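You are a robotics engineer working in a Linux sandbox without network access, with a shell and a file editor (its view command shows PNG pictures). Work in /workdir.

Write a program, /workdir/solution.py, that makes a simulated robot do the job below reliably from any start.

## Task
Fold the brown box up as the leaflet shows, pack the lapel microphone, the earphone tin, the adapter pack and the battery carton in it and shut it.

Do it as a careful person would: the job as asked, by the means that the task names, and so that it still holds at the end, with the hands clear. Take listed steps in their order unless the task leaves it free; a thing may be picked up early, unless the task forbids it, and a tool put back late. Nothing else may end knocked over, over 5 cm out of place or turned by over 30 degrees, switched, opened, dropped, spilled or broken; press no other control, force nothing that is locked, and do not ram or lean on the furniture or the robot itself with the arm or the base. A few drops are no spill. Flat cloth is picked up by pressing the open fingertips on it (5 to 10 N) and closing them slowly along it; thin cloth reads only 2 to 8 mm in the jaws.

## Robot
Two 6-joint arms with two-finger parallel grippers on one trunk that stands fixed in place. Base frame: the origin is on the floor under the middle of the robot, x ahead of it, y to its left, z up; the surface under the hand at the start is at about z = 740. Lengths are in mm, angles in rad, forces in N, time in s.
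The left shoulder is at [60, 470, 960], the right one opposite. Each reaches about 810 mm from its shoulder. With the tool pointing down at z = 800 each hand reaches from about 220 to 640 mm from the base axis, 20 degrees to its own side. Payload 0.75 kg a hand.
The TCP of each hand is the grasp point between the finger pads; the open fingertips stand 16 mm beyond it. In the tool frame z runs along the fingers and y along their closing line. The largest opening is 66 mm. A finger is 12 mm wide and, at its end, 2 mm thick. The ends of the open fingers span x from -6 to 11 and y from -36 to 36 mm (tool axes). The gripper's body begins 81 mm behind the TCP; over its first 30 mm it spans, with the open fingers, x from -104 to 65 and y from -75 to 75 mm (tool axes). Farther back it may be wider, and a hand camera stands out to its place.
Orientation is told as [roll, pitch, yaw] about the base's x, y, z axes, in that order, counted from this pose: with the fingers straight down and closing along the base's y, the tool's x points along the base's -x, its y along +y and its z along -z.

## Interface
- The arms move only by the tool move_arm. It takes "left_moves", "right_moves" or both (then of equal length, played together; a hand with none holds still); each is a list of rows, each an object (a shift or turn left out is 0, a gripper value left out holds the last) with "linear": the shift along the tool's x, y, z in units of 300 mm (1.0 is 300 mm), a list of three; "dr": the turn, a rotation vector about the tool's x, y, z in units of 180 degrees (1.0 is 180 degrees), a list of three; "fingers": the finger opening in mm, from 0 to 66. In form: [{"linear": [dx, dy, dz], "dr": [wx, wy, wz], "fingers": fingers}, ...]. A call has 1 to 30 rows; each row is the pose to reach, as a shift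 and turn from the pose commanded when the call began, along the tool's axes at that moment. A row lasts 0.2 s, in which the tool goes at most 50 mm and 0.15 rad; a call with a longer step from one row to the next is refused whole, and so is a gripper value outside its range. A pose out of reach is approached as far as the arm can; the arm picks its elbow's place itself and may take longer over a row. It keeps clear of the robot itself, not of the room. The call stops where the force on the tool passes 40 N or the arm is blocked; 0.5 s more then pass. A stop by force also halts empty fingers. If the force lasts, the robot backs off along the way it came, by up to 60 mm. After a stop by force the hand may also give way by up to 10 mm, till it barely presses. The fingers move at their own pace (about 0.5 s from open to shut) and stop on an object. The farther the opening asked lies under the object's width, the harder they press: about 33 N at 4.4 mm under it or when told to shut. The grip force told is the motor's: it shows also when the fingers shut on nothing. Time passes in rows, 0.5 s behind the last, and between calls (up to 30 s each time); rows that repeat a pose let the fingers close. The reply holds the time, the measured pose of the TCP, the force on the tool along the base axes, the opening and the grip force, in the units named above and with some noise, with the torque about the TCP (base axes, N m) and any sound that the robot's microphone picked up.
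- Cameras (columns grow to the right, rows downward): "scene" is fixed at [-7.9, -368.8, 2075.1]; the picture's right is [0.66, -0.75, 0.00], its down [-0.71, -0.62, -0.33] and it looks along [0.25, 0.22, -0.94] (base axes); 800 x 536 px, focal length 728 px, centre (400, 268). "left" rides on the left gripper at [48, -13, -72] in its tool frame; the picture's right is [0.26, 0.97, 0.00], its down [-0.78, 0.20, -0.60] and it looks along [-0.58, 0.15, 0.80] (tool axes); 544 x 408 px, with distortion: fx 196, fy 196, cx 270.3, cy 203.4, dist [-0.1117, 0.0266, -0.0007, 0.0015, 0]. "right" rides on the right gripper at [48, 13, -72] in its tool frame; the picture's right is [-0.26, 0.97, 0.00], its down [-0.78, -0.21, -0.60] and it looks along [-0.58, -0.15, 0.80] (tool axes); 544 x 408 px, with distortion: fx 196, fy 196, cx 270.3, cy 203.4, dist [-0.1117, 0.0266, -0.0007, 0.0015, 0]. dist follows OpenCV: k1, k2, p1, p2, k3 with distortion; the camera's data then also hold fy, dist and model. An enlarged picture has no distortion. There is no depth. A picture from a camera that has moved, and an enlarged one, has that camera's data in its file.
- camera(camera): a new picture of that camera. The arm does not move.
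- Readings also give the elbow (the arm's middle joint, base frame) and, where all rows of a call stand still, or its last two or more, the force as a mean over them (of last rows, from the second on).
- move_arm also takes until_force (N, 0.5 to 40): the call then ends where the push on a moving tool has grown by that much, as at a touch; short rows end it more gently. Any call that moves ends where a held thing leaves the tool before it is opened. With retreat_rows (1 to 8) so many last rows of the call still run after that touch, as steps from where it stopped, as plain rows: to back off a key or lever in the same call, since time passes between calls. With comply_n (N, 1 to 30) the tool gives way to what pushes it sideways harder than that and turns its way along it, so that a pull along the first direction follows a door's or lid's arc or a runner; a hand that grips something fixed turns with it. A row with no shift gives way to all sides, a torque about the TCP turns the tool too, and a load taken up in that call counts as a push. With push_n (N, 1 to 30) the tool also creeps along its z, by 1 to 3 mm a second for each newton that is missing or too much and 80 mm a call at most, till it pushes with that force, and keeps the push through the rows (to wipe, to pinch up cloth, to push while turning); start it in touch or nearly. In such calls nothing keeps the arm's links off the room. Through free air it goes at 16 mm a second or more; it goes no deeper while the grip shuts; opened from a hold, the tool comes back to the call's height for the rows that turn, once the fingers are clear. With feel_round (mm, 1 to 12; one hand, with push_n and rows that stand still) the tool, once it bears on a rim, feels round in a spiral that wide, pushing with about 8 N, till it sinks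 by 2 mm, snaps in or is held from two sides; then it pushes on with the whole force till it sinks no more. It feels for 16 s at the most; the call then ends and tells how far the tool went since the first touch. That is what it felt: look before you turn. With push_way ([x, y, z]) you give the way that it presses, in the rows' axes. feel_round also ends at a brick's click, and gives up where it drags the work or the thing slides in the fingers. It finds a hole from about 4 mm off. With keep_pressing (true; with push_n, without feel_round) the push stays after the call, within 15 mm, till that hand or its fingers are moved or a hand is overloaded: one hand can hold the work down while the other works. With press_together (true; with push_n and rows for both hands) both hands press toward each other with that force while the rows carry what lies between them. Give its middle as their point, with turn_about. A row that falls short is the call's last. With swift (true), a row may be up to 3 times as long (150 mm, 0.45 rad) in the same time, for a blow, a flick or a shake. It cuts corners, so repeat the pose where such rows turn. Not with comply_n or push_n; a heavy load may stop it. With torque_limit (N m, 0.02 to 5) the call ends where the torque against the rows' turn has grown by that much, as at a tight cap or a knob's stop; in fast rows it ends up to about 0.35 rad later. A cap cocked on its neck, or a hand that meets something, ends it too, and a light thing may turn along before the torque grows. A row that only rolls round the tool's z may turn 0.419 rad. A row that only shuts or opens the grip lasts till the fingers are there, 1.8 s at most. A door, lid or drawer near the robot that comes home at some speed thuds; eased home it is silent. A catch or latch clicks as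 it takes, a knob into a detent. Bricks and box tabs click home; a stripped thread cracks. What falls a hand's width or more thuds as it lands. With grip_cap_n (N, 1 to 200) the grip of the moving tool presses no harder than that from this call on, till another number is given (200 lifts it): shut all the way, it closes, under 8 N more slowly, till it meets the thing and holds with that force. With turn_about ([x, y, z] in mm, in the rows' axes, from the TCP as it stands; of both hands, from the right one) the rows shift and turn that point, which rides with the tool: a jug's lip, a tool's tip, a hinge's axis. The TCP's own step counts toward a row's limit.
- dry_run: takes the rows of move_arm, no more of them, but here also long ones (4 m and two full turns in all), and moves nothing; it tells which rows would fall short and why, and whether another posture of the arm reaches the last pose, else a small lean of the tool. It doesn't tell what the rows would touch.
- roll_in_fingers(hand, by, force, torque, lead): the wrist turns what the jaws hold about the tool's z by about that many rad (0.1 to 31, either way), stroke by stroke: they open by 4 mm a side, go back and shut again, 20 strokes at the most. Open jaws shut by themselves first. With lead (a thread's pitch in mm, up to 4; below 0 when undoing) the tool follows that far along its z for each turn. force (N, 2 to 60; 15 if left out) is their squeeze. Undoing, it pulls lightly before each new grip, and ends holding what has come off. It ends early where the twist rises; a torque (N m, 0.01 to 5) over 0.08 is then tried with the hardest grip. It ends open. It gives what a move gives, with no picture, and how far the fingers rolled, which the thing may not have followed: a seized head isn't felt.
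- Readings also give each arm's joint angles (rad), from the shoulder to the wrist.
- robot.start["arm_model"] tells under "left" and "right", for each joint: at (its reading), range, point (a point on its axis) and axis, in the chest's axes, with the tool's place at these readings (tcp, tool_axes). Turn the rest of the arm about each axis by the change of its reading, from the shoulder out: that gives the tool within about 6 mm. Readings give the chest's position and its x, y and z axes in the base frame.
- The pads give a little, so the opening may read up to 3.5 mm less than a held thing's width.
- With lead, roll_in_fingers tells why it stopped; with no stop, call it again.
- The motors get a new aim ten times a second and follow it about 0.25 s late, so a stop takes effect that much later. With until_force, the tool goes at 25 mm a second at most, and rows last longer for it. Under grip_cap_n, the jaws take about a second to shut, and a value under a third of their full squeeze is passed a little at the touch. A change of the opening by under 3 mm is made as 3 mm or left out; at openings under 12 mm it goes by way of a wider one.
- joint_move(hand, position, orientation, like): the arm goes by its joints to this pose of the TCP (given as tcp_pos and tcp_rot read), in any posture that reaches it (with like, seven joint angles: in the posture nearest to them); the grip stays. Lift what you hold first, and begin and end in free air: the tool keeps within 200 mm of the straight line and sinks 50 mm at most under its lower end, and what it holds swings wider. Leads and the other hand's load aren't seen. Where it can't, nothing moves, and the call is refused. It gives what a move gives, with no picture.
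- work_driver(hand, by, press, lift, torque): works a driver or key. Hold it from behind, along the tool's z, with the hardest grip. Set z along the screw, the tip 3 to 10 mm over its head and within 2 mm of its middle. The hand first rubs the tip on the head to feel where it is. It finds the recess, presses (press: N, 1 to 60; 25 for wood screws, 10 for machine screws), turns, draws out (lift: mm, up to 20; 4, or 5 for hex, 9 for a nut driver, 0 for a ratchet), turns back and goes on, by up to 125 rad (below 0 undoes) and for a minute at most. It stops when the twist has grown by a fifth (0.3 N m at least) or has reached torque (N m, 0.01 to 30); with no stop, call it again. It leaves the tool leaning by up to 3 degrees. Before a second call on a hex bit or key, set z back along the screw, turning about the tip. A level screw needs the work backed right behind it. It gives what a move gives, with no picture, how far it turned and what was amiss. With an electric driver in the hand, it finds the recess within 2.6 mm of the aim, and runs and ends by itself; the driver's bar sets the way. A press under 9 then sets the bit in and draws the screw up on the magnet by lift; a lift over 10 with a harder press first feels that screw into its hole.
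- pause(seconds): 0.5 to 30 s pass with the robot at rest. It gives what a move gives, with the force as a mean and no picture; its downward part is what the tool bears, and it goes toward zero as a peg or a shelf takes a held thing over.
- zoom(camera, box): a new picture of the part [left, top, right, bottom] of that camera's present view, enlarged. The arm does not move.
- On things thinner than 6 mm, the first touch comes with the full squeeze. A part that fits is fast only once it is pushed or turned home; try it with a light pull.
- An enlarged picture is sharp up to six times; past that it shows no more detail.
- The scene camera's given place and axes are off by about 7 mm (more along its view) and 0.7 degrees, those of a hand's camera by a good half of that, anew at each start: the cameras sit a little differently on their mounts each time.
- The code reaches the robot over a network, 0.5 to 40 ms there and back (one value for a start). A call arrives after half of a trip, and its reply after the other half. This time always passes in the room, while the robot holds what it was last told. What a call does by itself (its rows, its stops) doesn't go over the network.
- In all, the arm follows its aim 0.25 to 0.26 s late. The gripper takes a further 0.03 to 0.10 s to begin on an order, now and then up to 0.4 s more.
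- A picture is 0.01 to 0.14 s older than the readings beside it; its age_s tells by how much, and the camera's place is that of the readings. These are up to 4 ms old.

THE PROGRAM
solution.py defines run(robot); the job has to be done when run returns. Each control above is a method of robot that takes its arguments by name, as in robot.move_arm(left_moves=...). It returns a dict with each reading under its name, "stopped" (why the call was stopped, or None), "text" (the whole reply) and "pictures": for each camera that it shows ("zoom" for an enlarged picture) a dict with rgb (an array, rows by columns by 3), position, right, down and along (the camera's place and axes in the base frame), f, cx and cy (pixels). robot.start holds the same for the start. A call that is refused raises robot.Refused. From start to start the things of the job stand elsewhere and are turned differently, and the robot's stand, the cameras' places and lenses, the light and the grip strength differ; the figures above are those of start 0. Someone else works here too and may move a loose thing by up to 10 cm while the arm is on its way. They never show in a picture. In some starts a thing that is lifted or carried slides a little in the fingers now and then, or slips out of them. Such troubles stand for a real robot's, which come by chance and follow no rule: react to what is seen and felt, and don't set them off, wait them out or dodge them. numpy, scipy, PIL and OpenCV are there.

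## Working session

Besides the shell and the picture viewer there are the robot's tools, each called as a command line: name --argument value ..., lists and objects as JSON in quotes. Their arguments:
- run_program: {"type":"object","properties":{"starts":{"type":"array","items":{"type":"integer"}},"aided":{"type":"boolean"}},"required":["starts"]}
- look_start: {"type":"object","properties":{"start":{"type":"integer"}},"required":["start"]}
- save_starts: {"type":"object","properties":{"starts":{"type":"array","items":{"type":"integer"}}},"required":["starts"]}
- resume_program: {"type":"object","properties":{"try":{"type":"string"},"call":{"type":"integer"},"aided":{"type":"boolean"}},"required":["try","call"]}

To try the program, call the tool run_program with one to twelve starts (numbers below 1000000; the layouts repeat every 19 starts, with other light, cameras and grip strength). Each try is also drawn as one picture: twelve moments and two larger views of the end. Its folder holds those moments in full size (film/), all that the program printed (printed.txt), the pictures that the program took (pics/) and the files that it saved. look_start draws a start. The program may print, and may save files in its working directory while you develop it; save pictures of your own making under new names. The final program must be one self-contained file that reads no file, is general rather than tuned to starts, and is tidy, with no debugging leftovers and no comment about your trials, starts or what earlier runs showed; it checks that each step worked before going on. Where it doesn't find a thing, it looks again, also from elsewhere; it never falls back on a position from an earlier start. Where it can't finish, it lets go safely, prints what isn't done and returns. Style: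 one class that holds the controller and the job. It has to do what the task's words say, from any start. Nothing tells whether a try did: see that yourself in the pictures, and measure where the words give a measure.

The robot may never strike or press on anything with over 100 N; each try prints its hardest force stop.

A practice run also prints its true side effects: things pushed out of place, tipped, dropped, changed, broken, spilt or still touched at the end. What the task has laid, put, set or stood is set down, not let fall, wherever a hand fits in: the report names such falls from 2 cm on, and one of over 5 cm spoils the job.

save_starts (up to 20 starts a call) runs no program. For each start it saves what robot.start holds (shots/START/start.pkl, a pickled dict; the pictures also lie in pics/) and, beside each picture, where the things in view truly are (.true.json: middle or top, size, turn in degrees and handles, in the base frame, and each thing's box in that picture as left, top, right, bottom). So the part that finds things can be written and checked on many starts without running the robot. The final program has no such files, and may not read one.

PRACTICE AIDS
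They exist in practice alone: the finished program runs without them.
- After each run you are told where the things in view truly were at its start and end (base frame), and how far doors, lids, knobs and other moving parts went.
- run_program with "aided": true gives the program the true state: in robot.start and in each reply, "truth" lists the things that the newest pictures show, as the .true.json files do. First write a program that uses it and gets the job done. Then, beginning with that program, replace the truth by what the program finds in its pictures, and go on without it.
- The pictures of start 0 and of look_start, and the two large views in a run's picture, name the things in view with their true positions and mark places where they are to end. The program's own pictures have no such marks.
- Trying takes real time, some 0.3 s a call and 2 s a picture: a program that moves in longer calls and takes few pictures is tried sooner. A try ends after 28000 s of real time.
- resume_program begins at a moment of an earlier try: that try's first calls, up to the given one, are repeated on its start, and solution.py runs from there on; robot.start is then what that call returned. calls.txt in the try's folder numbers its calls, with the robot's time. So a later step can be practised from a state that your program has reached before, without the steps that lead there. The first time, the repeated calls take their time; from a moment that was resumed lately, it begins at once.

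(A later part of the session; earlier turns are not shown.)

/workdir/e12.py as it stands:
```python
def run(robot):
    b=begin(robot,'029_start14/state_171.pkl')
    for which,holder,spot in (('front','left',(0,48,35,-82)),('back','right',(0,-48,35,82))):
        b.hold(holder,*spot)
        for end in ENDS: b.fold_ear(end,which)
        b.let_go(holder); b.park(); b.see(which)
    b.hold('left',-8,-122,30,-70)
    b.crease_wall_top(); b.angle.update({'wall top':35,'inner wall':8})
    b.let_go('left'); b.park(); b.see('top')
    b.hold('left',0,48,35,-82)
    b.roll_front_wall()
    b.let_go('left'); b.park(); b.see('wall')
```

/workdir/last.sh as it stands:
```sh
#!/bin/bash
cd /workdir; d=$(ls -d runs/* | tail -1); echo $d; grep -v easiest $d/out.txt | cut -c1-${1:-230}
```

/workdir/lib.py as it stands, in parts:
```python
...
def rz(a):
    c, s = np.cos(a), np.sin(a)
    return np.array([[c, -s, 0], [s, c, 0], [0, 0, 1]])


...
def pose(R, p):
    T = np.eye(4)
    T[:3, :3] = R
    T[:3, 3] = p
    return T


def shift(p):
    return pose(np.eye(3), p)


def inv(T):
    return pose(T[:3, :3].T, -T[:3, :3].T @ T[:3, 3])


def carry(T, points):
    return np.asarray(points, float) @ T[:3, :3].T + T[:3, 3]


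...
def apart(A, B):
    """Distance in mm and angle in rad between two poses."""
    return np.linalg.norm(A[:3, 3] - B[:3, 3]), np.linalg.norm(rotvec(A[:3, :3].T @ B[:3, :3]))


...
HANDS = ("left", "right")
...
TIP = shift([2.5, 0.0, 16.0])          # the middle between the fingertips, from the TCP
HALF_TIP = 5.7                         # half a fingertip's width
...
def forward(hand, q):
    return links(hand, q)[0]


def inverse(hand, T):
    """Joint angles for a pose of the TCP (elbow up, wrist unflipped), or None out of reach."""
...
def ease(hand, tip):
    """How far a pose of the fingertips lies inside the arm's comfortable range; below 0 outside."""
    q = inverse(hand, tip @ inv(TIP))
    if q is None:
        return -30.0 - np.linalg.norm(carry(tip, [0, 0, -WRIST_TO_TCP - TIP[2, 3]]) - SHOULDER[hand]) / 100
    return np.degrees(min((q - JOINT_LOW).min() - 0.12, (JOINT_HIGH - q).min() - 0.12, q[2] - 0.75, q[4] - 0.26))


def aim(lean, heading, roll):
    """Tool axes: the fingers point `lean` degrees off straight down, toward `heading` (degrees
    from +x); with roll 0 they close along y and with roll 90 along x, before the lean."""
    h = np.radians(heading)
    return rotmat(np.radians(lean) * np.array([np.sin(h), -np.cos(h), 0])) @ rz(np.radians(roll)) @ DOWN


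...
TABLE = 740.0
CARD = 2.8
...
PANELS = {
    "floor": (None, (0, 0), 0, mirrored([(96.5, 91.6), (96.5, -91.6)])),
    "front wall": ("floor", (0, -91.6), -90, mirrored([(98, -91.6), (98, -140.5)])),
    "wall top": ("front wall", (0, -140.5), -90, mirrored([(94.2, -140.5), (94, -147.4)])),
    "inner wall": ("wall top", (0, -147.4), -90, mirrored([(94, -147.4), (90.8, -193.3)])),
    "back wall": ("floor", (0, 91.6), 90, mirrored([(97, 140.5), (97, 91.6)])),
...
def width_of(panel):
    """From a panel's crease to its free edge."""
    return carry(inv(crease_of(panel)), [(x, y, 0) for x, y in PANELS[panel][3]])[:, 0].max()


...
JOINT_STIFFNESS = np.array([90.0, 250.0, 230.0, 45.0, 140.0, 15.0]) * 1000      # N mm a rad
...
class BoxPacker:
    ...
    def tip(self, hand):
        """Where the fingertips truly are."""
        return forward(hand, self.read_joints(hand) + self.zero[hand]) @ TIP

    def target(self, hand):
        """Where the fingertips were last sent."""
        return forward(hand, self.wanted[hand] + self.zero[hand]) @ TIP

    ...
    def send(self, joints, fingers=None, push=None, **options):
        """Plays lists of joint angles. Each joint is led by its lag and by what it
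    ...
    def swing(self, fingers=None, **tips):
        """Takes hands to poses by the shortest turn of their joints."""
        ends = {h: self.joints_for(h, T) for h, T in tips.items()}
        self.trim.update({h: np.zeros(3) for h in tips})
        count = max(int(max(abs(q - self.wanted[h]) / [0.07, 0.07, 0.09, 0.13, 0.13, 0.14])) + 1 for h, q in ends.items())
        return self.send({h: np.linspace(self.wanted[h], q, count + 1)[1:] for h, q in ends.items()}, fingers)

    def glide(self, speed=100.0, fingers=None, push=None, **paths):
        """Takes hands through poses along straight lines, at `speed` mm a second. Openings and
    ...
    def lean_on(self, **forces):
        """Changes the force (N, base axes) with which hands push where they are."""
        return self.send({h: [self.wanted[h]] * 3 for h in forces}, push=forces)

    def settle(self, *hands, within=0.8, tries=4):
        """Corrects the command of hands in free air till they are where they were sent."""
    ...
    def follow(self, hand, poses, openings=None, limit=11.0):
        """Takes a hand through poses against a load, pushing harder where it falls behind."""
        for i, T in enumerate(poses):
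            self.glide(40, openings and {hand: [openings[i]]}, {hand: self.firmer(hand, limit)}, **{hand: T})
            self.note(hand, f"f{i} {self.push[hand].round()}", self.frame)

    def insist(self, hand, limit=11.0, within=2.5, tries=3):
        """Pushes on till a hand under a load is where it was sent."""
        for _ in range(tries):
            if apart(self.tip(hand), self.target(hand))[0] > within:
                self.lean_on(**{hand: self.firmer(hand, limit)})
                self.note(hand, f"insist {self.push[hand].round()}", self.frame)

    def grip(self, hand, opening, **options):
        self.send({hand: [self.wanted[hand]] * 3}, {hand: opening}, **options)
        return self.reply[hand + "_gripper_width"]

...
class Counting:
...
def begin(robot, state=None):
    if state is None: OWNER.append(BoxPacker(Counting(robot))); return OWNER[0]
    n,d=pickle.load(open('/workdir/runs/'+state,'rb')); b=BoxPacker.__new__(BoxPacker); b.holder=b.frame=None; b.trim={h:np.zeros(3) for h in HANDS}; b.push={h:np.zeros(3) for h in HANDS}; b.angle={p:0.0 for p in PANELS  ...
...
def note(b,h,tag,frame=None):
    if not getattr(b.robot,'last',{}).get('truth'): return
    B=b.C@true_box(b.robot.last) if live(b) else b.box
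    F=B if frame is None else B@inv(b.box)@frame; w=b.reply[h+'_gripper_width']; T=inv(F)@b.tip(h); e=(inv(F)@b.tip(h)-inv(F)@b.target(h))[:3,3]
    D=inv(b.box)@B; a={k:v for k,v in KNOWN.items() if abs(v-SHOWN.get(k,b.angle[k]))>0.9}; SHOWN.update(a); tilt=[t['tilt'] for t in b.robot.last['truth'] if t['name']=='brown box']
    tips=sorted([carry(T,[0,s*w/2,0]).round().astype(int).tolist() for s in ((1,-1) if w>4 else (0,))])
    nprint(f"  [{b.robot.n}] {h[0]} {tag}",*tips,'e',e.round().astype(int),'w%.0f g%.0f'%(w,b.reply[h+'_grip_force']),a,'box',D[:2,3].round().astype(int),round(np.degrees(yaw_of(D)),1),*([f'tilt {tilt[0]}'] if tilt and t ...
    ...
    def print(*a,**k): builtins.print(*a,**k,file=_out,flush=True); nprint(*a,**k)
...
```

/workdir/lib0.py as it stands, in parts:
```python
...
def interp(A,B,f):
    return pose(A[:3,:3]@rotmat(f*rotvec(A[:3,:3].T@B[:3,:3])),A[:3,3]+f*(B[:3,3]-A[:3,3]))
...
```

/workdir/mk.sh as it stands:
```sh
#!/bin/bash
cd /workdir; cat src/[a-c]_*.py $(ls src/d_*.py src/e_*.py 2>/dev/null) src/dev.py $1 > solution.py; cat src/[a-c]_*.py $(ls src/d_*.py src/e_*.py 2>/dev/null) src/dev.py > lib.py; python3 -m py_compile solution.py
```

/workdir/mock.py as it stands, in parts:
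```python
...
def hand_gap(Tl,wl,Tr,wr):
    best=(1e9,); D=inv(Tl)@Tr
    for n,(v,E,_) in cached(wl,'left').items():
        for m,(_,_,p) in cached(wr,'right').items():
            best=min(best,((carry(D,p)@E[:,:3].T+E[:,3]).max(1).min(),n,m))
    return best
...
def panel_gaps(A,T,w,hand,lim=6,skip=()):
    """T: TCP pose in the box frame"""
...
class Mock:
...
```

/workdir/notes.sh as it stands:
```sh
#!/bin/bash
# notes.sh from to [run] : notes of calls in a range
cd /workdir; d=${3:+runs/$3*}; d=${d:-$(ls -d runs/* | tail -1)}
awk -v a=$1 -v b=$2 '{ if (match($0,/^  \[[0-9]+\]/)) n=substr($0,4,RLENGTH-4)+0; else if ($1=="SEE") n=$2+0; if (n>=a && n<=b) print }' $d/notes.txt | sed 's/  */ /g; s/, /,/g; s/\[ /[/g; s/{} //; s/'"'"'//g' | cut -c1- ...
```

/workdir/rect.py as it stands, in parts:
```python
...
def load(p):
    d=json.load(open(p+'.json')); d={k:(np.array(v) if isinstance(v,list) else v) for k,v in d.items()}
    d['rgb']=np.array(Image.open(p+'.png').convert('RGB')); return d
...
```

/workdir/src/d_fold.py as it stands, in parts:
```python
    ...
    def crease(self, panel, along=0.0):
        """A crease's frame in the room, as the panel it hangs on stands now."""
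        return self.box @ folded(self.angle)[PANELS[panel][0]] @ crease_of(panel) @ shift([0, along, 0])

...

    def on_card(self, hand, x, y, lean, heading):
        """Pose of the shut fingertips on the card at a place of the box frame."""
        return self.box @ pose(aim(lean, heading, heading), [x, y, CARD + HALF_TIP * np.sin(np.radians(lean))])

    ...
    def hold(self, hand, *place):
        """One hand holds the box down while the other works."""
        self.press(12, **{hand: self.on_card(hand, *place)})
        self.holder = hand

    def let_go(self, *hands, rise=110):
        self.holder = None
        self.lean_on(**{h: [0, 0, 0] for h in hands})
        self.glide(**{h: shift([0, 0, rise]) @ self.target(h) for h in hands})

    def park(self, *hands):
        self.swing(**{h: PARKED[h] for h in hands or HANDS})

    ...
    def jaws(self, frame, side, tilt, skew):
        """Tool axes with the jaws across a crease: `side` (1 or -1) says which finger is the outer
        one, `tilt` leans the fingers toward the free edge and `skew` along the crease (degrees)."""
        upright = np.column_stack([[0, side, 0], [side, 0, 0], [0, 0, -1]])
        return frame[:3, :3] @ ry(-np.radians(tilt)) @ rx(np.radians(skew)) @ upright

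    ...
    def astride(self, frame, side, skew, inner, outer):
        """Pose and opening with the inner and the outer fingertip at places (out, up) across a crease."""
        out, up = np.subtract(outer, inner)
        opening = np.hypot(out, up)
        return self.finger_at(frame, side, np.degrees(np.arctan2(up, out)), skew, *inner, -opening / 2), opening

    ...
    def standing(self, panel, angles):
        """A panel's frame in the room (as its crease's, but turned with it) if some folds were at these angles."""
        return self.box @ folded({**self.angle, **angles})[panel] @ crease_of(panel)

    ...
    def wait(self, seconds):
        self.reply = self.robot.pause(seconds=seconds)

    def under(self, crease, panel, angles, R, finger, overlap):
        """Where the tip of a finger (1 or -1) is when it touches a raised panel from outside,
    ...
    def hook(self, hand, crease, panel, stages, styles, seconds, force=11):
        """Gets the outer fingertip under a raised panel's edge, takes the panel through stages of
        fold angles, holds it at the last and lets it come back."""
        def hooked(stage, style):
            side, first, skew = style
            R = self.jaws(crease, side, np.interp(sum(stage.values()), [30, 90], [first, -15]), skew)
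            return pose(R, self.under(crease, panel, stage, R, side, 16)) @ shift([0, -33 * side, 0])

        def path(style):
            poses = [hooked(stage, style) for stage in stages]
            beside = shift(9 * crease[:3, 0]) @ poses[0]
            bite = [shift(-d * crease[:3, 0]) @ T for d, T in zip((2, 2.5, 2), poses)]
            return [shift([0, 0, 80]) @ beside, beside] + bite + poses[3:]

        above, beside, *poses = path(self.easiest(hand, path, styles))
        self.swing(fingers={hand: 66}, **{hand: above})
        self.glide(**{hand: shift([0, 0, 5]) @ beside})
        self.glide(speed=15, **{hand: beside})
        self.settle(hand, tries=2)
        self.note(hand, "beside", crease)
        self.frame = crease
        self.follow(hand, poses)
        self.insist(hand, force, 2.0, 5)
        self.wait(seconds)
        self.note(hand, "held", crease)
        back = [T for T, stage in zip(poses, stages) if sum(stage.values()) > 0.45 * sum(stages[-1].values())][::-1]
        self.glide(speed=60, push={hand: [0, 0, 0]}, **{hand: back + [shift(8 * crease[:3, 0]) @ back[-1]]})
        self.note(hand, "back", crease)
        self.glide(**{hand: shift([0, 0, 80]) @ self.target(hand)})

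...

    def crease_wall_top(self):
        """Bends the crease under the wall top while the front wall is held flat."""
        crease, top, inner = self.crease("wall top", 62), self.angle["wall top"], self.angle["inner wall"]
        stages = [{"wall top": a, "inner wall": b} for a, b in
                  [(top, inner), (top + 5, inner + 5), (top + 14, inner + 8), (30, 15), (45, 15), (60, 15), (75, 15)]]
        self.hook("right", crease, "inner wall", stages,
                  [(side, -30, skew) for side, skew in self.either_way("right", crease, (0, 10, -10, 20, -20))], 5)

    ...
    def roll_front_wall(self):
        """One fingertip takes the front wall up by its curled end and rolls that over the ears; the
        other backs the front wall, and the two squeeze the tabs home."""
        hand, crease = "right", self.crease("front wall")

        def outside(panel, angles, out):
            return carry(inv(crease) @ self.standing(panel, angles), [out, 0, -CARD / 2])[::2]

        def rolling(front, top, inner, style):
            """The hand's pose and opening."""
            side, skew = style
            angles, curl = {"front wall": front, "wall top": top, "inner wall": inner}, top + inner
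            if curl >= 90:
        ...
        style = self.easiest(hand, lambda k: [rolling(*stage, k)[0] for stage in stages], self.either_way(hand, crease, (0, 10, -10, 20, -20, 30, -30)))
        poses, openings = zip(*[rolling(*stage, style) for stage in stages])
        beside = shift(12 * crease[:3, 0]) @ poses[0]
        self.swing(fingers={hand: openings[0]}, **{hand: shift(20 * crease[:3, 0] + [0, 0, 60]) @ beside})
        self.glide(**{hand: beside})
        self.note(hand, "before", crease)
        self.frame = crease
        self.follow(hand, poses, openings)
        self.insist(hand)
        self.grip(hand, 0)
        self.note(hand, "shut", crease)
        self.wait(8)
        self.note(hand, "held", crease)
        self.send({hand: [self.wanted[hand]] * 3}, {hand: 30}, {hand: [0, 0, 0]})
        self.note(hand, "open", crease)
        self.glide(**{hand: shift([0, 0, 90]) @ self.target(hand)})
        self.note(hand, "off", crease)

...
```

```bash
cd /workdir; cat > srch.py <<'E'
"""search holder places for an op: srch(state, op, hand, candidates)"""
from mock import *
import io, contextlib
def mk(state,box=None,angle=None):
    n,d=pickle.load(open('/workdir/runs/'+state,'rb')); b=BoxPacker.__new__(BoxPacker); b.holder=None; d.pop('KNOWN',0); b.__dict__.update(d)
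    if box is not None: b.box=box
    if angle is not None: b.angle={p:float(angle.get(p,0)) for p in PANELS if p!='floor'}
    for h in HANDS: b.command[h]=forward(h,b.wanted[h])
    lib.lag=lambda *a:0; lib.JOINT_STIFFNESS[:]=1e12; BoxPacker.firmer=lambda *a:np.zeros(3); m=Mock(b); b.robot=Counting(m,n); lib.MOCKS=(Mock,); return b,m
def trace(b,m,op,worker,every=2):
    k=len(m.trace)
    with contextlib.redirect_stdout(io.StringIO()) as f: op(b)
    out=[]
    for _,cmd,w,A,B in m.trace[k::every]:
        T=forward(worker,inverse(worker,cmd[worker])+b.zero[worker])
        if T[2,3]<TABLE+140 and not (out and apart(out[-1][0],T)[0]<6): out.append((T,w[worker]))
    return out,f.getvalue()
def score(b,holder,place,tr,angles):
    T=b.on_card(holder,*place); e=min(ease(holder,T),ease(holder,shift([0,0,110])@T)); T=T@inv(TIP)
    if e<-3: return -99,e,0
    g=min((hand_gap(T,0,W,w) if holder=='left' else hand_gap(W,w,T,0))[0] for W,w in tr)
    p=min([min(list(panel_gaps(A,inv(b.box)@shift([0,0,9])@T,0,holder,lim=30).items()) and [v for k,v in panel_gaps(A,inv(b.box)@T,0,holder,lim=30).items() if not(k.split('/')[0] in('floor','front wall') and k[-2:] in('+1','-1'))] or [30]) for A in angles])
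    return round(g),round(e),round(p)
E
python3 - <<'E'
s=open('/workdir/src/d_fold.py').read()
s=s.replace('''    def on_card(self, hand, x, y, lean, heading):
        """Pose of the shut fingertips on the card at a place of the box frame."""
        return self.box @ pose(aim(lean, heading, heading), [x, y, CARD + HALF_TIP * np.sin(np.radians(lean))])''','''    def on_card(self, hand, x, y, lean, heading, roll=0):
        """Pose of the shut fingertips on the card at a place of the box frame."""
        R = aim(lean, heading, heading + roll)
        return self.box @ pose(R, [x, y, CARD + HALF_TIP * abs(R[2, 0]) + 2 * abs(R[2, 1])])''')
s=s.replace("def crease_wall_top(self):","def crease_wall_top(self, along=62):").replace('self.crease("wall top", 62)','self.crease("wall top", along)')
open('/workdir/src/d_fold.py','w').write(s)
E
./mk.sh e12.py; cat > t1.py <<'E'
from srch import *
A={'near side':89,'far side':89,'near front ear':85,'far front ear':85,'near back ear':85,'far back ear':85,'inner wall':8}
for along in (62,-62):
    b,m=mk('029_start14/state_171.pkl',pose(np.eye(3),[430,90,740]),A)
    tr,txt=trace(b,m,lambda b:b.crease_wall_top(along),'right'); print(along,txt.strip(),len(tr), (inv(b.box)@tr[-1][0])[:3,0].round(1))
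    res=[]
    for x in (-12,12):
      for lean,head in ((20,-90),(35,-90),(35,-70),(20,-50),(45,-85),(20,-130)):
        for roll in (0,60,120,-60,-120):
            res.append((score(b,'left',(x,-120,lean,head,roll),tr[::2],[A,{**A,'wall top':75,'inner wall':15}]),x,lean,head,roll))
    res.sort(key=lambda r:-min(r[0][0],r[0][2]*2,r[0][1]+15))
    print(res[:5])
E
time python3 t1.py
```

```text
62 easiest right (-1, -30, 10) 10.1 16 [-1.   0.1 -0.2]
[((8, 12, 2), -12, 45, -85, 0), ((6, 0, 1), -12, 35, -70, -120), ((2, 5, 6), 12, 45, -85, -120), ((1, 9, 7), 12, 45, -85, 60), ((1, 12, 0), -12, 45, -85, 60)]
-62 easiest right (-1, -30, 0) 14.4 16 [-1.  0.  0.]
[((1, 10, 8), 12, 45, -85, 0), ((0, 7, 5), 12, 35, -90, 120), ((0, 9, 3), 12, 45, -85, 120), ((-2, 1, 9), 12, 20, -90, 120), ((-4, 12, 2), -12, 45, -85, 0)]
real	0m5.728s
user	0m5.399s
sys	0m0.125s
```

```bash
cd /workdir; cat > t1.py <<'E'
from srch import *
A={'near side':89,'far side':89,'near front ear':85,'far front ear':85,'near back ear':85,'far back ear':85,'inner wall':8}
for along in (30,62):
    b,m=mk('029_start14/state_171.pkl',pose(np.eye(3),[430,90,740]),A)
    tr,txt=trace(b,m,lambda b:b.crease_wall_top(along),'right'); print(along,txt.strip(),len(tr), (inv(b.box)@tr[-1][0])[:3,0].round(1))
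    res=[]
    for x in (-80,-60):
     for y in (-120,-128):
      for lean,head in ((10,0),(20,0),(30,0),(20,-20),(30,-15),(10,-40)):
        for roll in (0,45,90,-45,-90):
            res.append((score(b,'left',(x,y,lean,head,roll),tr[::2],[A,{**A,'wall top':75,'inner wall':15}]),x,y,lean,head,roll))
    res.sort(key=lambda r:-min(r[0][0],r[0][2]*2,r[0][1]+15))
    print(res[:5])
E
time python3 t1.py
```

```text
30 easiest right (-1, -30, 0) 9.4 15 [-1. -0. -0.]
[((29, -2, 3), -80, -120, 30, -15, 90), ((29, 13, 3), -80, -120, 30, -15, -90), ((21, 10, 2), -80, -120, 30, 0, 45), ((24, 9, 2), -80, -120, 30, 0, -45), ((12, 13, 1), -80, -120, 20, -20, 90)]
62 easiest right (-1, -30, 10) 10.1 16 [-1.   0.1 -0.2]
[((38, -2, 3), -80, -120, 30, -15, 90), ((38, 13, 3), -80, -120, 30, -15, -90), ((29, 10, 2), -80, -120, 30, 0, 45), ((29, 9, 2), -80, -120, 30, 0, -45), ((21, 13, 1), -80, -120, 20, -20, 90)]
real	0m9.627s
user	0m9.525s
sys	0m0.076s
```

```bash
cd /workdir; sed -i "s/b.hold('left',-8,-122,30,-70)/b.hold('left',-80,-122,32,-15,-90)/; s/b.crease_wall_top();/b.crease_wall_top(22);/" e12.py; ./mk.sh e12.py; python3 mock.py e12.py | tail -3
```

```text
  easiest right (-1, -30, 0) 8.3
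  easiest right (-1, 20) -1.6
MOCK {'left lim': (17.8, 68), 'right q5': (11.9, 85), 'right lim': (4.3, 15)}
```

resume_program --try "029_start14" --call 171 --aided true

```text
start 14: the program ran to its end; ended at 565 s after 135 calls; force stops 0; side effects: none; picture: runs/030_start14/film.png
truly, at the start (base frame, mm): brown box middle [427.0, 28.0, 741.0], turned -6.0 degrees; lapel microphone middle [560.0, -266.0, 754.0], turned -80.0 degrees; brown box inside top [427.0, 30.0, 743.0], turned -6.0 degrees; earphone tin middle [480.0, -276.0, 754.0], turned -83.0 degrees; adapter pack middle [405.0, -284.0, 754.0], turned -86.0 degrees; battery carton middle [339.0, -292.0, 753.0], turned -79.0 degrees; goods tray middle [453.0, -279.0, 745.0], turned -83.0 degrees; brown box left side middle [307.0, 42.0, 741.0], turned to 0.0 degrees (shut 90.0, open 0.0); brown box left front ear middle [294.0, -75.0, 741.0], turned to -0.0 degrees (shut 90.0, open 0.0); brown box front wall middle [414.0, -87.0, 741.0], turned to -0.0 degrees (shut 90.0, open 0.0); brown box inner wall middle [408.0, -142.0, 741.0], turned to 0.0 degrees (shut 90.0, open 0.0); brown box wall top middle [411.0, -115.0, 741.0], turned to -0.0 degrees (shut 90.0, open 0.0); brown box left back ear middle [320.0, 157.0, 741.0], turned to 0.0 degrees (shut 90.0, open 0.0); brown box back wall middle [440.0, 144.0, 741.0], turned to -0.0 degrees (shut 90.0, open 0.0); brown box right side middle [548.0, 14.0, 741.0], turned to 0.0 degrees (shut 90.0, open 0.0); brown box right front ear middle [534.0, -102.0, 741.0], turned to -0.0 degrees (shut 90.0, open 0.0)
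truly, at the end (base frame, mm): brown box middle [396.0, 103.0, 741.0], turned 19.0 degrees; lapel microphone middle [560.0, -266.0, 754.0], turned -80.0 degrees; brown box inside top [396.0, 105.0, 743.0], turned 19.0 degrees; earphone tin middle [480.0, -276.0, 754.0], turned -83.0 degrees; adapter pack middle [405.0, -284.0, 754.0], turned -86.0 degrees; battery carton middle [339.0, -292.0, 753.0], turned -79.0 degrees; brown box lid flap middle [289.0, 419.0, 742.0], turned to 0.2 degrees (shut 90.0, open 0.0); brown box lid middle [323.0, 318.0, 742.0], turned to -0.0 degrees (shut 90.0, open 0.0); brown box right lid wing middle [427.0, 357.0, 742.0], turned to 0.3 degrees (shut 90.0, open 0.0); brown box left lid wing middle [217.0, 286.0, 742.0], turned to 0.5 degrees (shut 90.0, open 0.0); goods tray middle [453.0, -279.0, 745.0], turned -83.0 degrees; brown box back wall middle [359.0, 213.0, 742.0], turned to 0.0 degrees (shut 90.0, open 0.0); brown box right back ear middle [433.0, 210.0, 766.0], turned to 87.3 degrees (shut 90.0, open 0.0); brown box left back ear middle [301.0, 166.0, 767.0], turned to 86.8 degrees (shut 90.0, open 0.0)
truly, parts that move: brown box left side turns from 90 (shut) to 0 (open) degrees: 0 at the start, 0 to 146.8 on the way, 87.6 at the end; brown box left front ear turns from 90 (shut) to 0 (open) degrees: -0 at the start, -27.9 to 145.8 on the way, 86.6 at the end; brown box front wall turns from 90 (shut) to 0 (open) degrees: -0 at the start, -0.2 to 90.5 on the way, 50.1 at the end; brown box inner wall turns from 90 (shut) to 0 (open) degrees: 0 at the start, 0 to 81.9 on the way, 47.1 at the end; brown box wall top turns from 90 (shut) to 0 (open) degrees: -0 at the start, -0 to 97 on the way, 54 at the end; brown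 box left back ear turns from 90 (shut) to 0 (open) degrees: 0 at the start, -27.9 to 147.4 on the way, 86.8 at the end; brown box back wall turns from 90 (shut) to 0 (open) degrees: -0 at the start, -0.5 to 0.2 on the way, 0 at the end; brown box right side turns from 90 (shut) to 0 (open) degrees: 0 at the start, 0 to 158.2 on the way, 90 at the end
```

```bash
cd /workdir; ./last.sh | cut -c1-200 | head -3; ./notes.sh 243 999 
```

```text
runs/030_start14
SEE 208 front [432.  89.] 3.8 {'wall top': 0.9, 'inner wall': 8.0, 'near side': 85.4, 'near front ear': 86.6, 'near back ear': -12.6, 'far side': 91.5, 'far front ear': 84.9, 'far back ear': -35.7}
SEE 244 back [432.  89.] 3.7 {'wall top': 0.8, 'inner wall': 8.0, 'near side': 85.1, 'near front ear': 86.5, 'near back ear': 87.0, 'far side': 89.6, 'far front ear': 84.8, 'far back ear': 87.5}
SEE 244 back [432. 89.] 3.7 {wall top: 0.8,inner wall: 8.0,near side: 85.1,near front ear: 86.5,near back ear: 87.0,far side: 89.6,far front ear: 84.8,far back ear: 87.5}
 easiest right (-1,-30,0) 8.2
 [254] r beside [3,0,34] [61,-1,1] e [2 0 -1] w66 g0 box [0 0] 0.1
 [255] r f0 [1. 1. -0.] [-7,0,36] [51,-1,3] e [3 0 1] w66 g1 box [0 0] 0.1
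 [256] r f1 [3. 4. -2.] [-8,4,34] [49,1,2] e [8 3 0] w66 g1 {inner wall: 9.1} box [-2 2] 1.1
 [257] r f2 [4. 7. -4.] [-9,5,40] [48,1,7] e [9 5 -2] w66 g1 {wall top: 3.8,inner wall: 12.7} box [-7 4] 3.4
 [258] r f3 [3. 9. -4.] [-14,8,48] [44,0,19] e [4 5 -1] w66 g1 {wall top: 10.9,inner wall: 20.2} box [-17 7] 6.8
 [259] r f4 [-0. 8. -2.] [-24,9,56] [36,-1,30] e [2 2 1] w66 g0 {wall top: 20.3,inner wall: 27.2} box [-25 9] 9.2
 [260] r f5 [-1. 8. -2.] [-31,11,57] [30,0,35] e [2 2 1] w66 g1 {wall top: 27.2,inner wall: 30.4} box [-27 10] 10.1
 [261] r f6 [-2. 8. -2.] [-41,7,53] [21,-9,35] e [-7 -4 -1] w66 g0 {wall top: 37.1,inner wall: 31.7} box [-38 15] 15.0
 [262] r insist [-1. 7. -2.] [-40,8,52] [21,-9,35] e [-8 -4 -2] w66 g1 box [-39 15] 15.5
 [263] r insist [-1. 4. 0.] [-40,7,53] [22,-10,35] e [-7 -5 -2] w66 g1 {inner wall: 30.7} box [-39 15] 15.5
 [264] r insist [0. 3. 1.] [-38,8,52] [24,-9,35] e [-6 -4 -2] w66 g1 {inner wall: 28.8} box [-39 15] 15.7
 [265] r insist [0. 2. 3.] [-34,11,53] [28,-7,36] e [-1 -1 -1] w66 g1 {near side: 86.0,wall top: 34.3,inner wall: 27.2} box [-39 15] 15.7
 [266] r insist [-0. 0. 4.] [-32,12,53] [29,-6,36] e [0 0 -1] w66 g2 box [-40 15] 15.8
 [267] r held [-32,12,53] [30,-6,36] e [0 0 -1] w66 g1 {wall top: 33.1,inner wall: 26.2} box [-40 16] 15.8
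 [268] r back [8,-1,48] [64,-17,19] e [1 -2 -1] w66 g0 {wall top: 17.1,inner wall: 13.4} box [-40 16] 15.8
SEE 275 top [391. 103.] 19.5 {wall top: 17.1,inner wall: 13.4,near side: 86.2,near front ear: 86.5,near back ear: 86.9,far side: 89.6,far front ear: 84.7,far back ear: 87.3}
 easiest right (-1,20) 6.6
 [281] r before [108,2,14] e [0 2 1] w0 g18 box [0 0] 0.0
 [282] r f0 [-2. -1. 1.] [96,2,12] e [0 2 -1] w0 g18 box [0 0] 0.0
 [283] r f1 [-4. -4. 3.] [82,3,40] [104,2,23] e [7 4 -2] w29 g0 {front wall: 9.6,wall top: 25.3,inner wall: 19.4} box [1 0] 0.3
 [284] r f2 [-8. -5. 6.] [61,3,58] [100,2,27] e [9 4 0] w49 g0 {front wall: 18.7,wall top: 33.4,inner wall: 25.7} box [2 0] 0.1
 [285] r f3 [-8. -2. 5.] [32,-2,72] [71,-1,41] e [-1 0 4] w49 g0 {front wall: 38.6,wall top: 39.2,inner wall: 29.5} box [3 -1] -0.4
 [286] r f4 [-7. -1. 2.] [9,-4,76] [47,-3,45] e [-4 -1 3] w50 g0 {far side: 88.5,front wall: 54.9,wall top: 42.0,far front ear: 86.5} box [3 -1] -0.4
 [287] r f5 [-6. -1. 1.] [-11,-3,73] [28,-3,42] e [-5 -1 2] w50 g1 {front wall: 68.0,wall top: 47.9,far front ear: 87.8} box [4 -1] -0.5
 [288] r f6 [-7. -4. 1.] [-30,-3,65] [4,-2,31] e [-7 -5 2] w48 g3 {front wall: 84.4,wall top: 50.1,near front ear: 88.9,far front ear: 89.1} box [4 -1] -0.5
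 [289] r f7 [-5. -4. -0.] [-36,-2,50] [2,-2,26] e [-6 -5 -3] w45 g1 {front wall: 90.5,wall top: 68.3,near front ear: 94.1,far front ear: 90.1} box [4 -1] -0.7
 [290] r f8 [-4. -6. 2.] [-32,-1,41] [2,-1,28] e [-3 -3 0] w37 g1 {near side: 88.6,wall top: 84.2} box [4 0] -0.5
 [291] r f9 [-3. -5. 1.] [-29,1,34] [1,1,28] e [-3 -1 2] w31 g2 {near side: 90.1,far side: 90.0,front wall: 88.2,wall top: 96.9,near front ear: 90.4,inner wall: 31.7} box [4 0] -0.5
 [292] r f10 [-2. -5. -0.] [-21,2,26] [5,2,24] e [1 1 0] w26 g1 {near front ear: 89.5,inner wall: 56.1} box [5 1] -0.3
 [293] r f11 [-2. -5. -0.] [-19,2,23] [1,2,24] e [-2 0 2] w20 g12 {inner wall: 62.0} box [5 0] -0.4
 [294] r f12 [-3. -7. -0.] [-16,1,24] [1,1,24] e [-4 0 4] w17 g20 {wall top: 87.2,inner wall: 76.2} box [4 0] -0.4
 [295] r insist [-2. -7. -2.] [-16,2,24] [1,1,24] e [-4 -1 4] w17 g19 box [4 0] -0.5
 [296] r insist [-1. -7. -4.] [-16,2,24] [1,1,24] e [-4 -1 4] w16 g19 {wall top: 86.0,inner wall: 78.0} box [4 0] -0.5
 [297] r insist [-0. -7. -6.] [-16,1,24] [1,1,24] e [-4 -2 4] w16 g19 box [3 0] -0.9
 [298] r shut [-16,1,24] [1,1,24] e [-4 -2 4] w16 g18 {inner wall: 79.0} box [3 0] -0.9
 [299] r held [-15,1,24] [1,1,24] e [-3 -2 4] w16 g17 {wall top: 83.5,inner wall: 81.9} box [3 0] -0.9
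 [300] r open [-25,3,27] [5,4,27] e [-6 0 7] w30 g1 {wall top: 82.1,inner wall: 66.1} box [3 0] -0.9
 [301] r off [-17,6,108] [13,7,109] e [2 3 -1] w30 g0 {near side: 87.6,front wall: 50.3,wall top: 54.1,near front ear: 86.6,far front ear: 87.3,inner wall: 47.2} box [3 0] -0.9
SEE 306 wall [394. 103.] 18.5 {front wall: 50.1,wall top: 54.0,inner wall: 47.1,near side: 87.6,near front ear: 86.6,near back ear: 86.8,far side: 90.0,far front ear: 87.2,far back ear: 87.3}
```

```bash
cd /workdir; python3 - <<'E'
s=open('src/d_fold.py').read()
s=s.replace('''            side, first, skew = style
            R = self.jaws(crease, side, np.interp(sum(stage.values()), [30, 90], [first, -15]), skew)
            return pose(R, self.under(crease, panel, stage, R, side, 16)) @ shift([0, -33 * side, 0])
''','''            side, first, skew = style
            R = self.jaws(crease, side, np.interp(sum(stage.values()), [30, 90], [first, -15]), skew)
            overlap = np.interp(sum(stage.values()), [30, 65], [min(gap - 1, 16), 16])
            return pose(R, self.under(crease, panel, stage, R, side, overlap)) @ shift([0, -33 * side, 0])
''')
s=s.replace('''        fold angles, holds it at the last and lets it come back."""
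''','''        fold angles, holds it at the last and lets it come back."""
        gap = carry(inv(crease) @ self.standing(panel, stages[0]), [width_of(panel), 0, -CARD / 2])[2]

''')
s=s.replace("def crease_wall_top(self, along=62):","def crease_wall_top(self, along=10):")
s=s.replace('''        self.insist(hand)
        self.grip(hand, 0)
        self.note(hand, "shut", crease)
''','''        self.note(hand, "rolled", crease)
        low, openings = zip(*[self.astride(crease, *style, (-w, 3.5), (1.4, 3.5)) for w in (27, 20, 14, 8)])
        self.glide(speed=30, fingers={hand: 28}, push={hand: [0, 0, 0]}, **{hand: shift([0, 0, 18]) @ low[0]})
        self.note(hand, "loose", crease)
        self.follow(hand, [low[0]])
        self.follow(hand, low[1:], openings[1:])
        self.grip(hand, 0)
        self.note(hand, "shut", crease)
''')
open('src/d_fold.py','w').write(s)
E
cat > e12.py <<'E'
def run(robot):
    b=begin(robot,'030_start14/state_244.pkl')
    b.hold('left',-80,-122,32,-15,-90)
    b.crease_wall_top(); b.angle.update({'wall top':35,'inner wall':8})
    b.let_go('left'); b.park(); b.see('top')
    b.hold('left',0,48,35,-82)
    b.roll_front_wall()
    b.let_go('left'); b.park(); b.see('wall')
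E
./mk.sh e12.py; python3 mock.py e12.py | tail -3
```

```text
  easiest right (-1, -30, 0) 10.6
  easiest right (-1, 20) -1.6
MOCK {'left lim': (17.8, 18), 'right q5': (11.9, 35), 'right lim': (10.1, 42), 'hands': (13.1, (16, 'rail', 'cam'))}
```

resume_program --try "030_start14" --call 244 --aided true

```text
start 14: the program ran to its end; ended at 571 s after 64 calls; force stops 0; side effects: none; picture: runs/031_start14/film.png
truly, at the start (base frame, mm): brown box middle [427.0, 28.0, 741.0], turned -6.0 degrees; lapel microphone middle [560.0, -266.0, 754.0], turned -80.0 degrees; brown box inside top [427.0, 30.0, 743.0], turned -6.0 degrees; earphone tin middle [480.0, -276.0, 754.0], turned -83.0 degrees; adapter pack middle [405.0, -284.0, 754.0], turned -86.0 degrees; battery carton middle [339.0, -292.0, 753.0], turned -79.0 degrees; goods tray middle [453.0, -279.0, 745.0], turned -83.0 degrees; brown box left side middle [307.0, 42.0, 741.0], turned to 0.0 degrees (shut 90.0, open 0.0); brown box left front ear middle [294.0, -75.0, 741.0], turned to -0.0 degrees (shut 90.0, open 0.0); brown box front wall middle [414.0, -87.0, 741.0], turned to -0.0 degrees (shut 90.0, open 0.0); brown box inner wall middle [408.0, -142.0, 741.0], turned to 0.0 degrees (shut 90.0, open 0.0); brown box wall top middle [411.0, -115.0, 741.0], turned to -0.0 degrees (shut 90.0, open 0.0); brown box left back ear middle [320.0, 157.0, 741.0], turned to 0.0 degrees (shut 90.0, open 0.0); brown box back wall middle [440.0, 144.0, 741.0], turned to -0.0 degrees (shut 90.0, open 0.0); brown box right side middle [548.0, 14.0, 741.0], turned to 0.0 degrees (shut 90.0, open 0.0); brown box right front ear middle [534.0, -102.0, 741.0], turned to -0.0 degrees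 (shut 90.0, open 0.0)
truly, at the end (base frame, mm): brown box middle [410.0, 102.0, 741.0], turned 14.0 degrees; lapel microphone middle [560.0, -266.0, 754.0], turned -80.0 degrees; brown box inside top [409.0, 104.0, 743.0], turned 14.0 degrees; earphone tin middle [480.0, -276.0, 754.0], turned -83.0 degrees; adapter pack middle [405.0, -284.0, 754.0], turned -86.0 degrees; battery carton middle [339.0, -292.0, 753.0], turned -79.0 degrees; brown box lid flap middle [328.0, 426.0, 742.0], turned to 0.2 degrees (shut 90.0, open 0.0); brown box lid middle [354.0, 322.0, 741.0], turned to -0.0 degrees (shut 90.0, open 0.0); brown box left lid wing middle [245.0, 298.0, 742.0], turned to 0.5 degrees (shut 90.0, open 0.0); brown box right lid wing middle [461.0, 353.0, 742.0], turned to 0.3 degrees (shut 90.0, open 0.0); goods tray middle [453.0, -279.0, 745.0], turned -83.0 degrees; brown box back wall middle [381.0, 215.0, 741.0], turned to 0.0 degrees (shut 90.0, open 0.0); brown box left back ear middle [320.0, 172.0, 767.0], turned to 86.8 degrees (shut 90.0, open 0.0); brown box right back ear middle [455.0, 206.0, 766.0], turned to 87.3 degrees (shut 90.0, open 0.0)
truly, parts that move: brown box left side turns from 90 (shut) to 0 (open) degrees: 0 at the start, 0 to 91.7 on the way, 87.6 at the end; brown box left front ear turns from 90 (shut) to 0 (open) degrees: -0 at the start, -12.7 to 145.8 on the way, 86.6 at the end; brown box front wall turns from 90 (shut) to 0 (open) degrees: -0 at the start, -0.2 to 90.6 on the way, 52 at the end; brown box inner wall turns from 90 (shut) to 0 (open) degrees: 0 at the start, 0 to 125.9 on the way, 73 at the end; brown box wall top turns from 90 (shut) to 0 (open) degrees: -0 at the start, -0 to 58.7 on the way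, 32.7 at the end; brown box left back ear turns from 90 (shut) to 0 (open) degrees: 0 at the start, -12.7 to 147.4 on the way, 86.8 at the end; brown box back wall turns from 90 (shut) to 0 (open) degrees: -0 at the start, -0 to 0.2 on the way, 0 at the end; brown box right side turns from 90 (shut) to 0 (open) degrees: 0 at the start, 0 to 94.2 on the way, 88.9 at the end
```

```bash
cd /workdir; ./notes.sh 243 999 
```

```text
 [254] r beside [1,0,35] [58,-1,3] e [0 0 0] w66 g0 box [0 0] 0.0
 [255] r f0 [-0. -0. -0.] [-6,1,36] [50,1,3] e [3 1 1] w66 g1 box [0 0] 0.0
 [256] r f1 [1. 2. -2.] [-8,0,43] [49,0,10] e [4 1 -1] w66 g1 {wall top: 4.2,inner wall: 12.7} box [0 0] 0.1
 [257] r f2 [2. 4. -3.] [-10,1,49] [47,0,17] e [5 1 -4] w66 g1 {wall top: 8.0,inner wall: 16.8} box [0 0] 0.1
 [258] r f3 [2. 6. -2.] [-16,3,55] [43,0,25] e [5 4 -1] w66 g1 {wall top: 13.3,inner wall: 23.0} box [-5 4] 2.6
 [259] r f4 [2. 7. -2.] [-22,8,58] [39,1,32] e [6 6 2] w66 g1 {wall top: 17.8,inner wall: 27.8} box [-15 9] 6.7
 [260] r f5 [0. 8. -2.] [-27,11,57] [34,0,36] e [7 7 1] w66 g0 {wall top: 19.8,inner wall: 32.9} box [-21 12] 9.5
 [261] r f6 [-2. 8. -2.] [-47,3,55] [16,-8,37] e [-4 -2 0] w66 g0 {wall top: 23.8,inner wall: 52.1} box [-24 13] 10.6
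 [262] r insist [-2. 8. -2.] [-46,3,54] [16,-8,37] e [-4 -2 0] w66 g1 box [-24 13] 10.7
 [263] r insist [-1. 7. -2.] [-47,3,54] [16,-8,36] e [-4 -2 0] w66 g1 box [-24 13] 10.7
 [264] r insist [-1. 6. -2.] [-46,4,54] [16,-8,37] e [-4 -2 0] w66 g1 box [-24 13] 10.7
 [265] r insist [-1. 5. -1.] [-46,3,54] [16,-8,37] e [-4 -2 0] w66 g0 box [-24 13] 10.7
 [266] r insist [-1. 4. -1.] [-46,4,53] [17,-8,36] e [-3 -2 -1] w66 g0 {wall top: 22.9} box [-24 13] 10.7
 [267] r held [-45,4,53] [17,-8,36] e [-3 -2 -1] w66 g1 box [-24 13] 10.9
 [268] r back [3,-2,55] [61,-14,26] e [3 0 -1] w66 g0 {wall top: 10.2,inner wall: 28.6} box [-24 13] 10.9
SEE 275 top [407. 101.] 14.6 {wall top: 10.2,inner wall: 28.6,near side: 85.1,near front ear: 86.5,near back ear: 86.9,far side: 89.6,far front ear: 84.7,far back ear: 87.4}
 easiest right (-1,20) 5.2
 [281] r before [106,2,18] e [1 2 0] w0 g18 box [0 0] -0.1
 [282] r f0 [-2. -1. 1.] [93,3,17] e [0 3 -1] w0 g19 box [0 0] -0.1
 [283] r f1 [-5. -4. 4.] [71,3,45] [99,2,24] e [8 4 -2] w35 g0 {front wall: 11.5,wall top: 16.5,inner wall: 40.4} box [1 0] 0.2
 [284] r f2 [-7. -3. 5.] [51,3,58] [90,3,28] e [8 5 1] w49 g0 {front wall: 21.1,wall top: 21.8,inner wall: 50.6} box [3 -1] -0.5
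 [285] r f3 [-6. 1. 3.] [25,0,69] [64,0,38] e [1 2 4] w49 g0 {front wall: 39.0,wall top: 24.0,inner wall: 58.0} box [3 -1] -0.4
 [286] r f4 [-5. 2. 0.] [-4,-2,69] [14,-2,22] e [-7 -5 0] w50 g1 {far side: 88.5,front wall: 60.7,far front ear: 87.1,inner wall: 65.1} box [3 -1] -0.5
 [287] r f5 [-5. -0. 0.] [-18,-2,61] [10,-2,25] e [-6 -5 -2] w45 g2 {front wall: 70.3,inner wall: 76.9} box [3 -1] -0.6
 [288] r f6 [-4. -2. 2.] [-28,-1,56] [6,-1,30] e [-4 -4 2] w44 g3 {front wall: 78.9,wall top: 22.4,near front ear: 88.0,far front ear: 88.7,inner wall: 80.5} box [3 -1] -0.6
STOP stopped in row 2 (right hand): the held thing left the tool; the commanded pose is now the measured one []
 [289] r f7 [0. 0. 0.] [-27,0,55] [5,0,31] e [0 0 0] w39 g2 {front wall: 82.4,wall top: 21.1,inner wall: 83.1} box [4 0] -0.4
 [290] r f8 [0. 0. 0.] [-34,2,49] [2,1,35] e [-5 -1 8] w39 g1 {front wall: 90.4,near front ear: 90.9,far front ear: 89.9,inner wall: 84.0} box [3 0] -0.4
 [291] r f9 [2. 2. -4.] [-27,4,37] [4,4,30] e [-2 1 4] w31 g0 {wall top: 23.4,inner wall: 110.0} box [3 1] -0.2
STOP stopped in row 3 (right hand): the held thing left the tool; the commanded pose is now the measured one []
 [292] r f10 [0. 0. 0.] [-25,5,31] [1,4,29] e [0 0 0] w26 g3 {inner wall: 118.6} box [3 1] -0.2
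 [293] r f11 [0. 0. 0.] [-19,4,30] [0,4,30] e [-3 2 8] w19 g7 {near side: 86.5,wall top: 27.9,near front ear: 89.9,inner wall: 125.6} box [3 0] -0.2
 [294] r f12 [1. 1. -4.] [-15,4,30] [-1,4,30] e [-4 2 10] w14 g16 {wall top: 36.6} box [3 0] -0.2
 [294] r rolled [-15,4,30] [-1,4,30] e [-4 2 10] w14 g16 box [3 0] -0.2
 [295] r loose [-28,4,29] [0,4,29] e [-1 2 6] w28 g2 {wall top: 25.0,inner wall: 117.1} box [3 0] -0.4
 [296] r f0 [1. 1. -3.] [-27,8,14] [0,8,14] e [-1 5 9] w28 g2 {wall top: 26.4,inner wall: 125.9} box [3 0] -0.4
STOP stopped in row 1 (right hand): the held thing left the tool; the commanded pose is now the measured one []
 [297] r f0 [0. 0. 0.] [-22,4,8] [0,5,7] e [0 0 0] w22 g2 {near side: 87.4,wall top: 37.3,inner wall: 124.1} box [1 0] -0.9
 [298] r f1 [0. 0. 0.] [-17,4,7] [0,4,7] e [-2 0 2] w17 g8 {wall top: 43.0} box [2 0] -0.6
 [299] r f2 [0. 0. -1.] [-11,4,7] [0,4,7] e [-2 0 1] w11 g9 {wall top: 53.7,inner wall: 122.7} box [2 0] -0.5
 [300] r shut [-8,4,7] [0,4,7] e [-1 0 1] w8 g26 {wall top: 57.7,inner wall: 121.6} box [2 0] -0.5
 [301] r held [-8,4,7] [0,4,7] e [-1 -1 1] w8 g26 {wall top: 58.7} box [1 0] -0.6
 [302] r open [-21,4,8] [10,4,7] e [-2 -1 2] w31 g2 {front wall: 89.4,wall top: 49.4,inner wall: 114.6} box [1 0] -0.6
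 [303] r off [-20,7,101] [11,7,101] e [-1 2 6] w31 g0 {front wall: 52.2,wall top: 32.8,near front ear: 86.6,far front ear: 86.6,inner wall: 73.1} box [1 0] -0.6
SEE 308 wall [408. 102.] 13.9 {front wall: 52.0,wall top: 32.7,inner wall: 73.0,near side: 87.6,near front ear: 86.6,near back ear: 86.8,far side: 88.9,far front ear: 86.5,far back ear: 87.3}
```

```bash
cd /workdir; python3 - <<'E'
s=open('src/d_fold.py').read()
s=s.replace('hand, crease = "right", self.crease("front wall")\n','hand, crease = "right", self.crease("front wall", 55)\n')
a=s.index('''        self.wait(8)
        self.note(hand, "held", crease)
        self.send({hand: [self.wanted[hand]] * 3}, {hand: 30}'''); b=s.index("    ROLL =")
s=s[:a]+'''        self.let_go("left")
        self.grip(hand, 0, grip_cap_n=5)
        self.note(hand, "light", crease)
        across = (inv(crease) @ self.tip(hand))[0, 3]
        ridge = pose(self.box[:3, :3] @ aim(30, -60, -90), carry(crease, [across - 1, -110, 55]))
        self.swing(left=shift([0, 0, 60]) @ ridge)
        self.glide(left=shift([0, 0, 8]) @ ridge)
        self.settle("left")
        self.note("left", "over", crease)
        self.glide(speed=15, left=shift([0, 0, -3]) @ ridge)
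        for force in (8, 14, 20, 25):
            self.lean_on(left=[0, 0, -force])
            self.note("left", f"press {force} {self.reply['left_wrist_force']}", crease)
        self.grip(hand, 0, grip_cap_n=200)
        self.note(hand, "shut", crease)
        self.let_go("left", rise=60)
        self.send({hand: [self.wanted[hand]] * 3}, {hand: 30}, {hand: [0, 0, 0]})
        self.note(hand, "open", crease)
        self.glide(**{hand: shift([0, 0, 90]) @ self.target(hand)})
        self.note(hand, "off", crease)

'''+s[b:]
open('src/d_fold.py','w').write(s)
E
cat > e12.py <<'E'
def run(robot):
    b=begin(robot,'031_start14/state_275.pkl')
    b.hold('left',35,48,35,-75)
    b.roll_front_wall()
    b.park(); b.see('wall')
E
./mk.sh e12.py; python3 mock.py e12.py | tail -3
```

```text
RESUME 031_start14 275
  easiest right (-1, 30) -1.3
MOCK {'left q5': (14.4, 26), 'right q5': (12.5, 13), 'right lim': (4.9, 21), 'right table': (1.0, (11, 'rail')), 'hands': (-13.7, (41, 'd405', 'body')), 'r inner wall/rail': (1.7, 11), 'r near front ear/cam': (6.9, 23)}
```

```bash
cd /workdir; cat > t1.py <<'E'
from srch import *
A={'near side':89,'far side':89,'near front ear':90,'far front ear':90,'near back ear':85,'far back ear':85,'front wall':90,'wall top':60,'inner wall':120}
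for bx,yaw in ((400,0),(430,0),(463,0),(430,10),(430,-8)):
  b,m=mk('029_start14/state_171.pkl',pose(rz(np.radians(yaw)),[bx,90,740]),A)
  out=[]
  for al in (-55,0,55):
    cr=b.crease('front wall',al)
    for side in (1,-1):
      e=[]
      for skew in (-30,-20,-10,0,10,20,30):
        P=[b.astride(cr,side,skew,i,o)[0] for i,o in (((-25,62),(10,33)),((-35,50),(5,30)),((-20,22),(3,22)),((-8,4),(1,4)))]+[pose(b.jaws(cr,side,-38,skew),carry(cr,[100,0,10]))]
        e.append(round(min(ease('right',T) for T in P)))
      out.append(f'{al},{side}:{e}')
  print(bx,yaw,*[o for o in out if ',-1:' in o or bx==430 and yaw==0])
T=b.astride(cr,-1,20,(-8,4),(1,4))[0]; print((inv(b.box)@T)[:3].round(2))
E
python3 t1.py
```

```text
400 0 -55,-1:[-36, -10, 4, 8, 0, -11, 0] 0,-1:[-37, -36, -36, -3, 5, -9, -12] 55,-1:[-37, -37, -36, -36, -17, -3, -12]
430 0 -55,1:[-36, -36, -10, -12, -7, -11, -5] -55,-1:[-36, -36, -6, 4, 3, -11, -6] 0,1:[-37, -36, -36, -19, -9, -7, -9] 0,-1:[-37, -36, -36, -27, -2, -6, -9] 55,1:[-37, -37, -37, -36, -36, -9, -14] 55,-1:[-37, -37, -37, -36, -36, -12, -14]
463 0 -55,-1:[-37, -36, -36, -7, 4, -8, -11] 0,-1:[-37, -37, -36, -36, -36, -2, -13] 55,-1:[-37, -37, -37, -37, -36, -36, -11]
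430 10 -55,-1:[-37, -36, -13, 4, 9, 0, -6] 0,-1:[-37, -37, -36, -36, -7, 5, -7] 55,-1:[-37, -37, -37, -37, -36, -26, -3]
430 -8 -55,-1:[-36, -25, -4, 4, -6, -10, -10] 0,-1:[-37, -36, -36, -14, -1, -13, -9] 55,-1:[-37, -37, -36, -36, -36, -7, -7]
[[ -0.94  -0.     0.34  60.36]
 [ -0.     1.     0.   -88.1 ]
 [ -0.34   0.    -0.94   7.35]]
```

```bash
cd /workdir; cat > t1.py <<'E'
from srch import *
A={'near side':89,'far side':89,'near front ear':90,'far front ear':90,'near back ear':85,'far back ear':85,'front wall':90,'wall top':60,'inner wall':120}
for bx in (430,463):
  b,m=mk('029_start14/state_171.pkl',pose(np.eye(3),[bx,90,740]),A); res=[]
  for al in (-65,-45,-20,0):
    cr=b.crease('front wall',al)
    for side in (1,-1):
      for skew in (0,10,20):
        W,w=b.astride(cr,side,skew,(-8,4),(1,4)); er=ease('right',W)
        if er<0: continue
        W=W@inv(TIP)
        if min(list(panel_gaps(A,inv(b.box)@W,w,'right',lim=30,skip=('f+1','f-1')).values())+[30])<5: continue
        for x in (-82,40,80):
          if abs(x-al)<40: continue
          for lean in (35,50):
            for head in (-30,-60,-90):
              for roll in (0,90,-90):
                T=b.box@pose(aim(lean,head,head+roll),[x,-87,57]); e=min(ease('left',T),ease('left',shift([0,0,40])@T))
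                if e<0: continue
                g=min(hand_gap(shift([0,0,dz])@T@inv(TIP),0,W,w)[0] for dz in (0,25))
                res.append((round(g),round(er),round(e),'R',al,side,skew,'L',x,lean,head,roll))
  res.sort(reverse=True); print(bx); seen=set()
  for r in res:
      k=(r[4],r[5],r[8])
      if k not in seen and len(seen)<7: seen.add(k); print(r)
E
time python3 t1.py
```

```text
430
(50, 12, 8, 'R', -65, 1, 20, 'L', 80, 50, -90, 90)
(44, 11, 8, 'R', -45, 1, 20, 'L', 80, 50, -90, 0)
(38, 12, 14, 'R', -65, 1, 20, 'L', 40, 50, -90, 90)
(38, 8, 8, 'R', -20, 1, 20, 'L', 80, 50, -90, 90)
(30, 11, 14, 'R', -45, 1, 20, 'L', 40, 50, -90, 90)
(25, 6, 8, 'R', 0, 1, 20, 'L', 80, 50, -90, 90)
(21, 12, 8, 'R', -65, -1, 20, 'L', 80, 50, -90, 0)
463
(50, 9, 1, 'R', -65, 1, 20, 'L', 80, 50, -90, 90)
(44, 7, 1, 'R', -45, 1, 20, 'L', 80, 50, -90, 0)
(38, 9, 9, 'R', -65, 1, 20, 'L', 40, 50, -90, 90)
(38, 4, 1, 'R', -20, 1, 20, 'L', 80, 50, -90, 90)
(30, 7, 9, 'R', -45, 1, 20, 'L', 40, 50, -90, 90)
(25, 1, 1, 'R', 0, 1, 20, 'L', 80, 50, -90, 90)
(21, 9, 1, 'R', -65, -1, 20, 'L', 80, 50, -90, 0)
real	0m6.922s
user	0m6.466s
sys	0m0.258s
```

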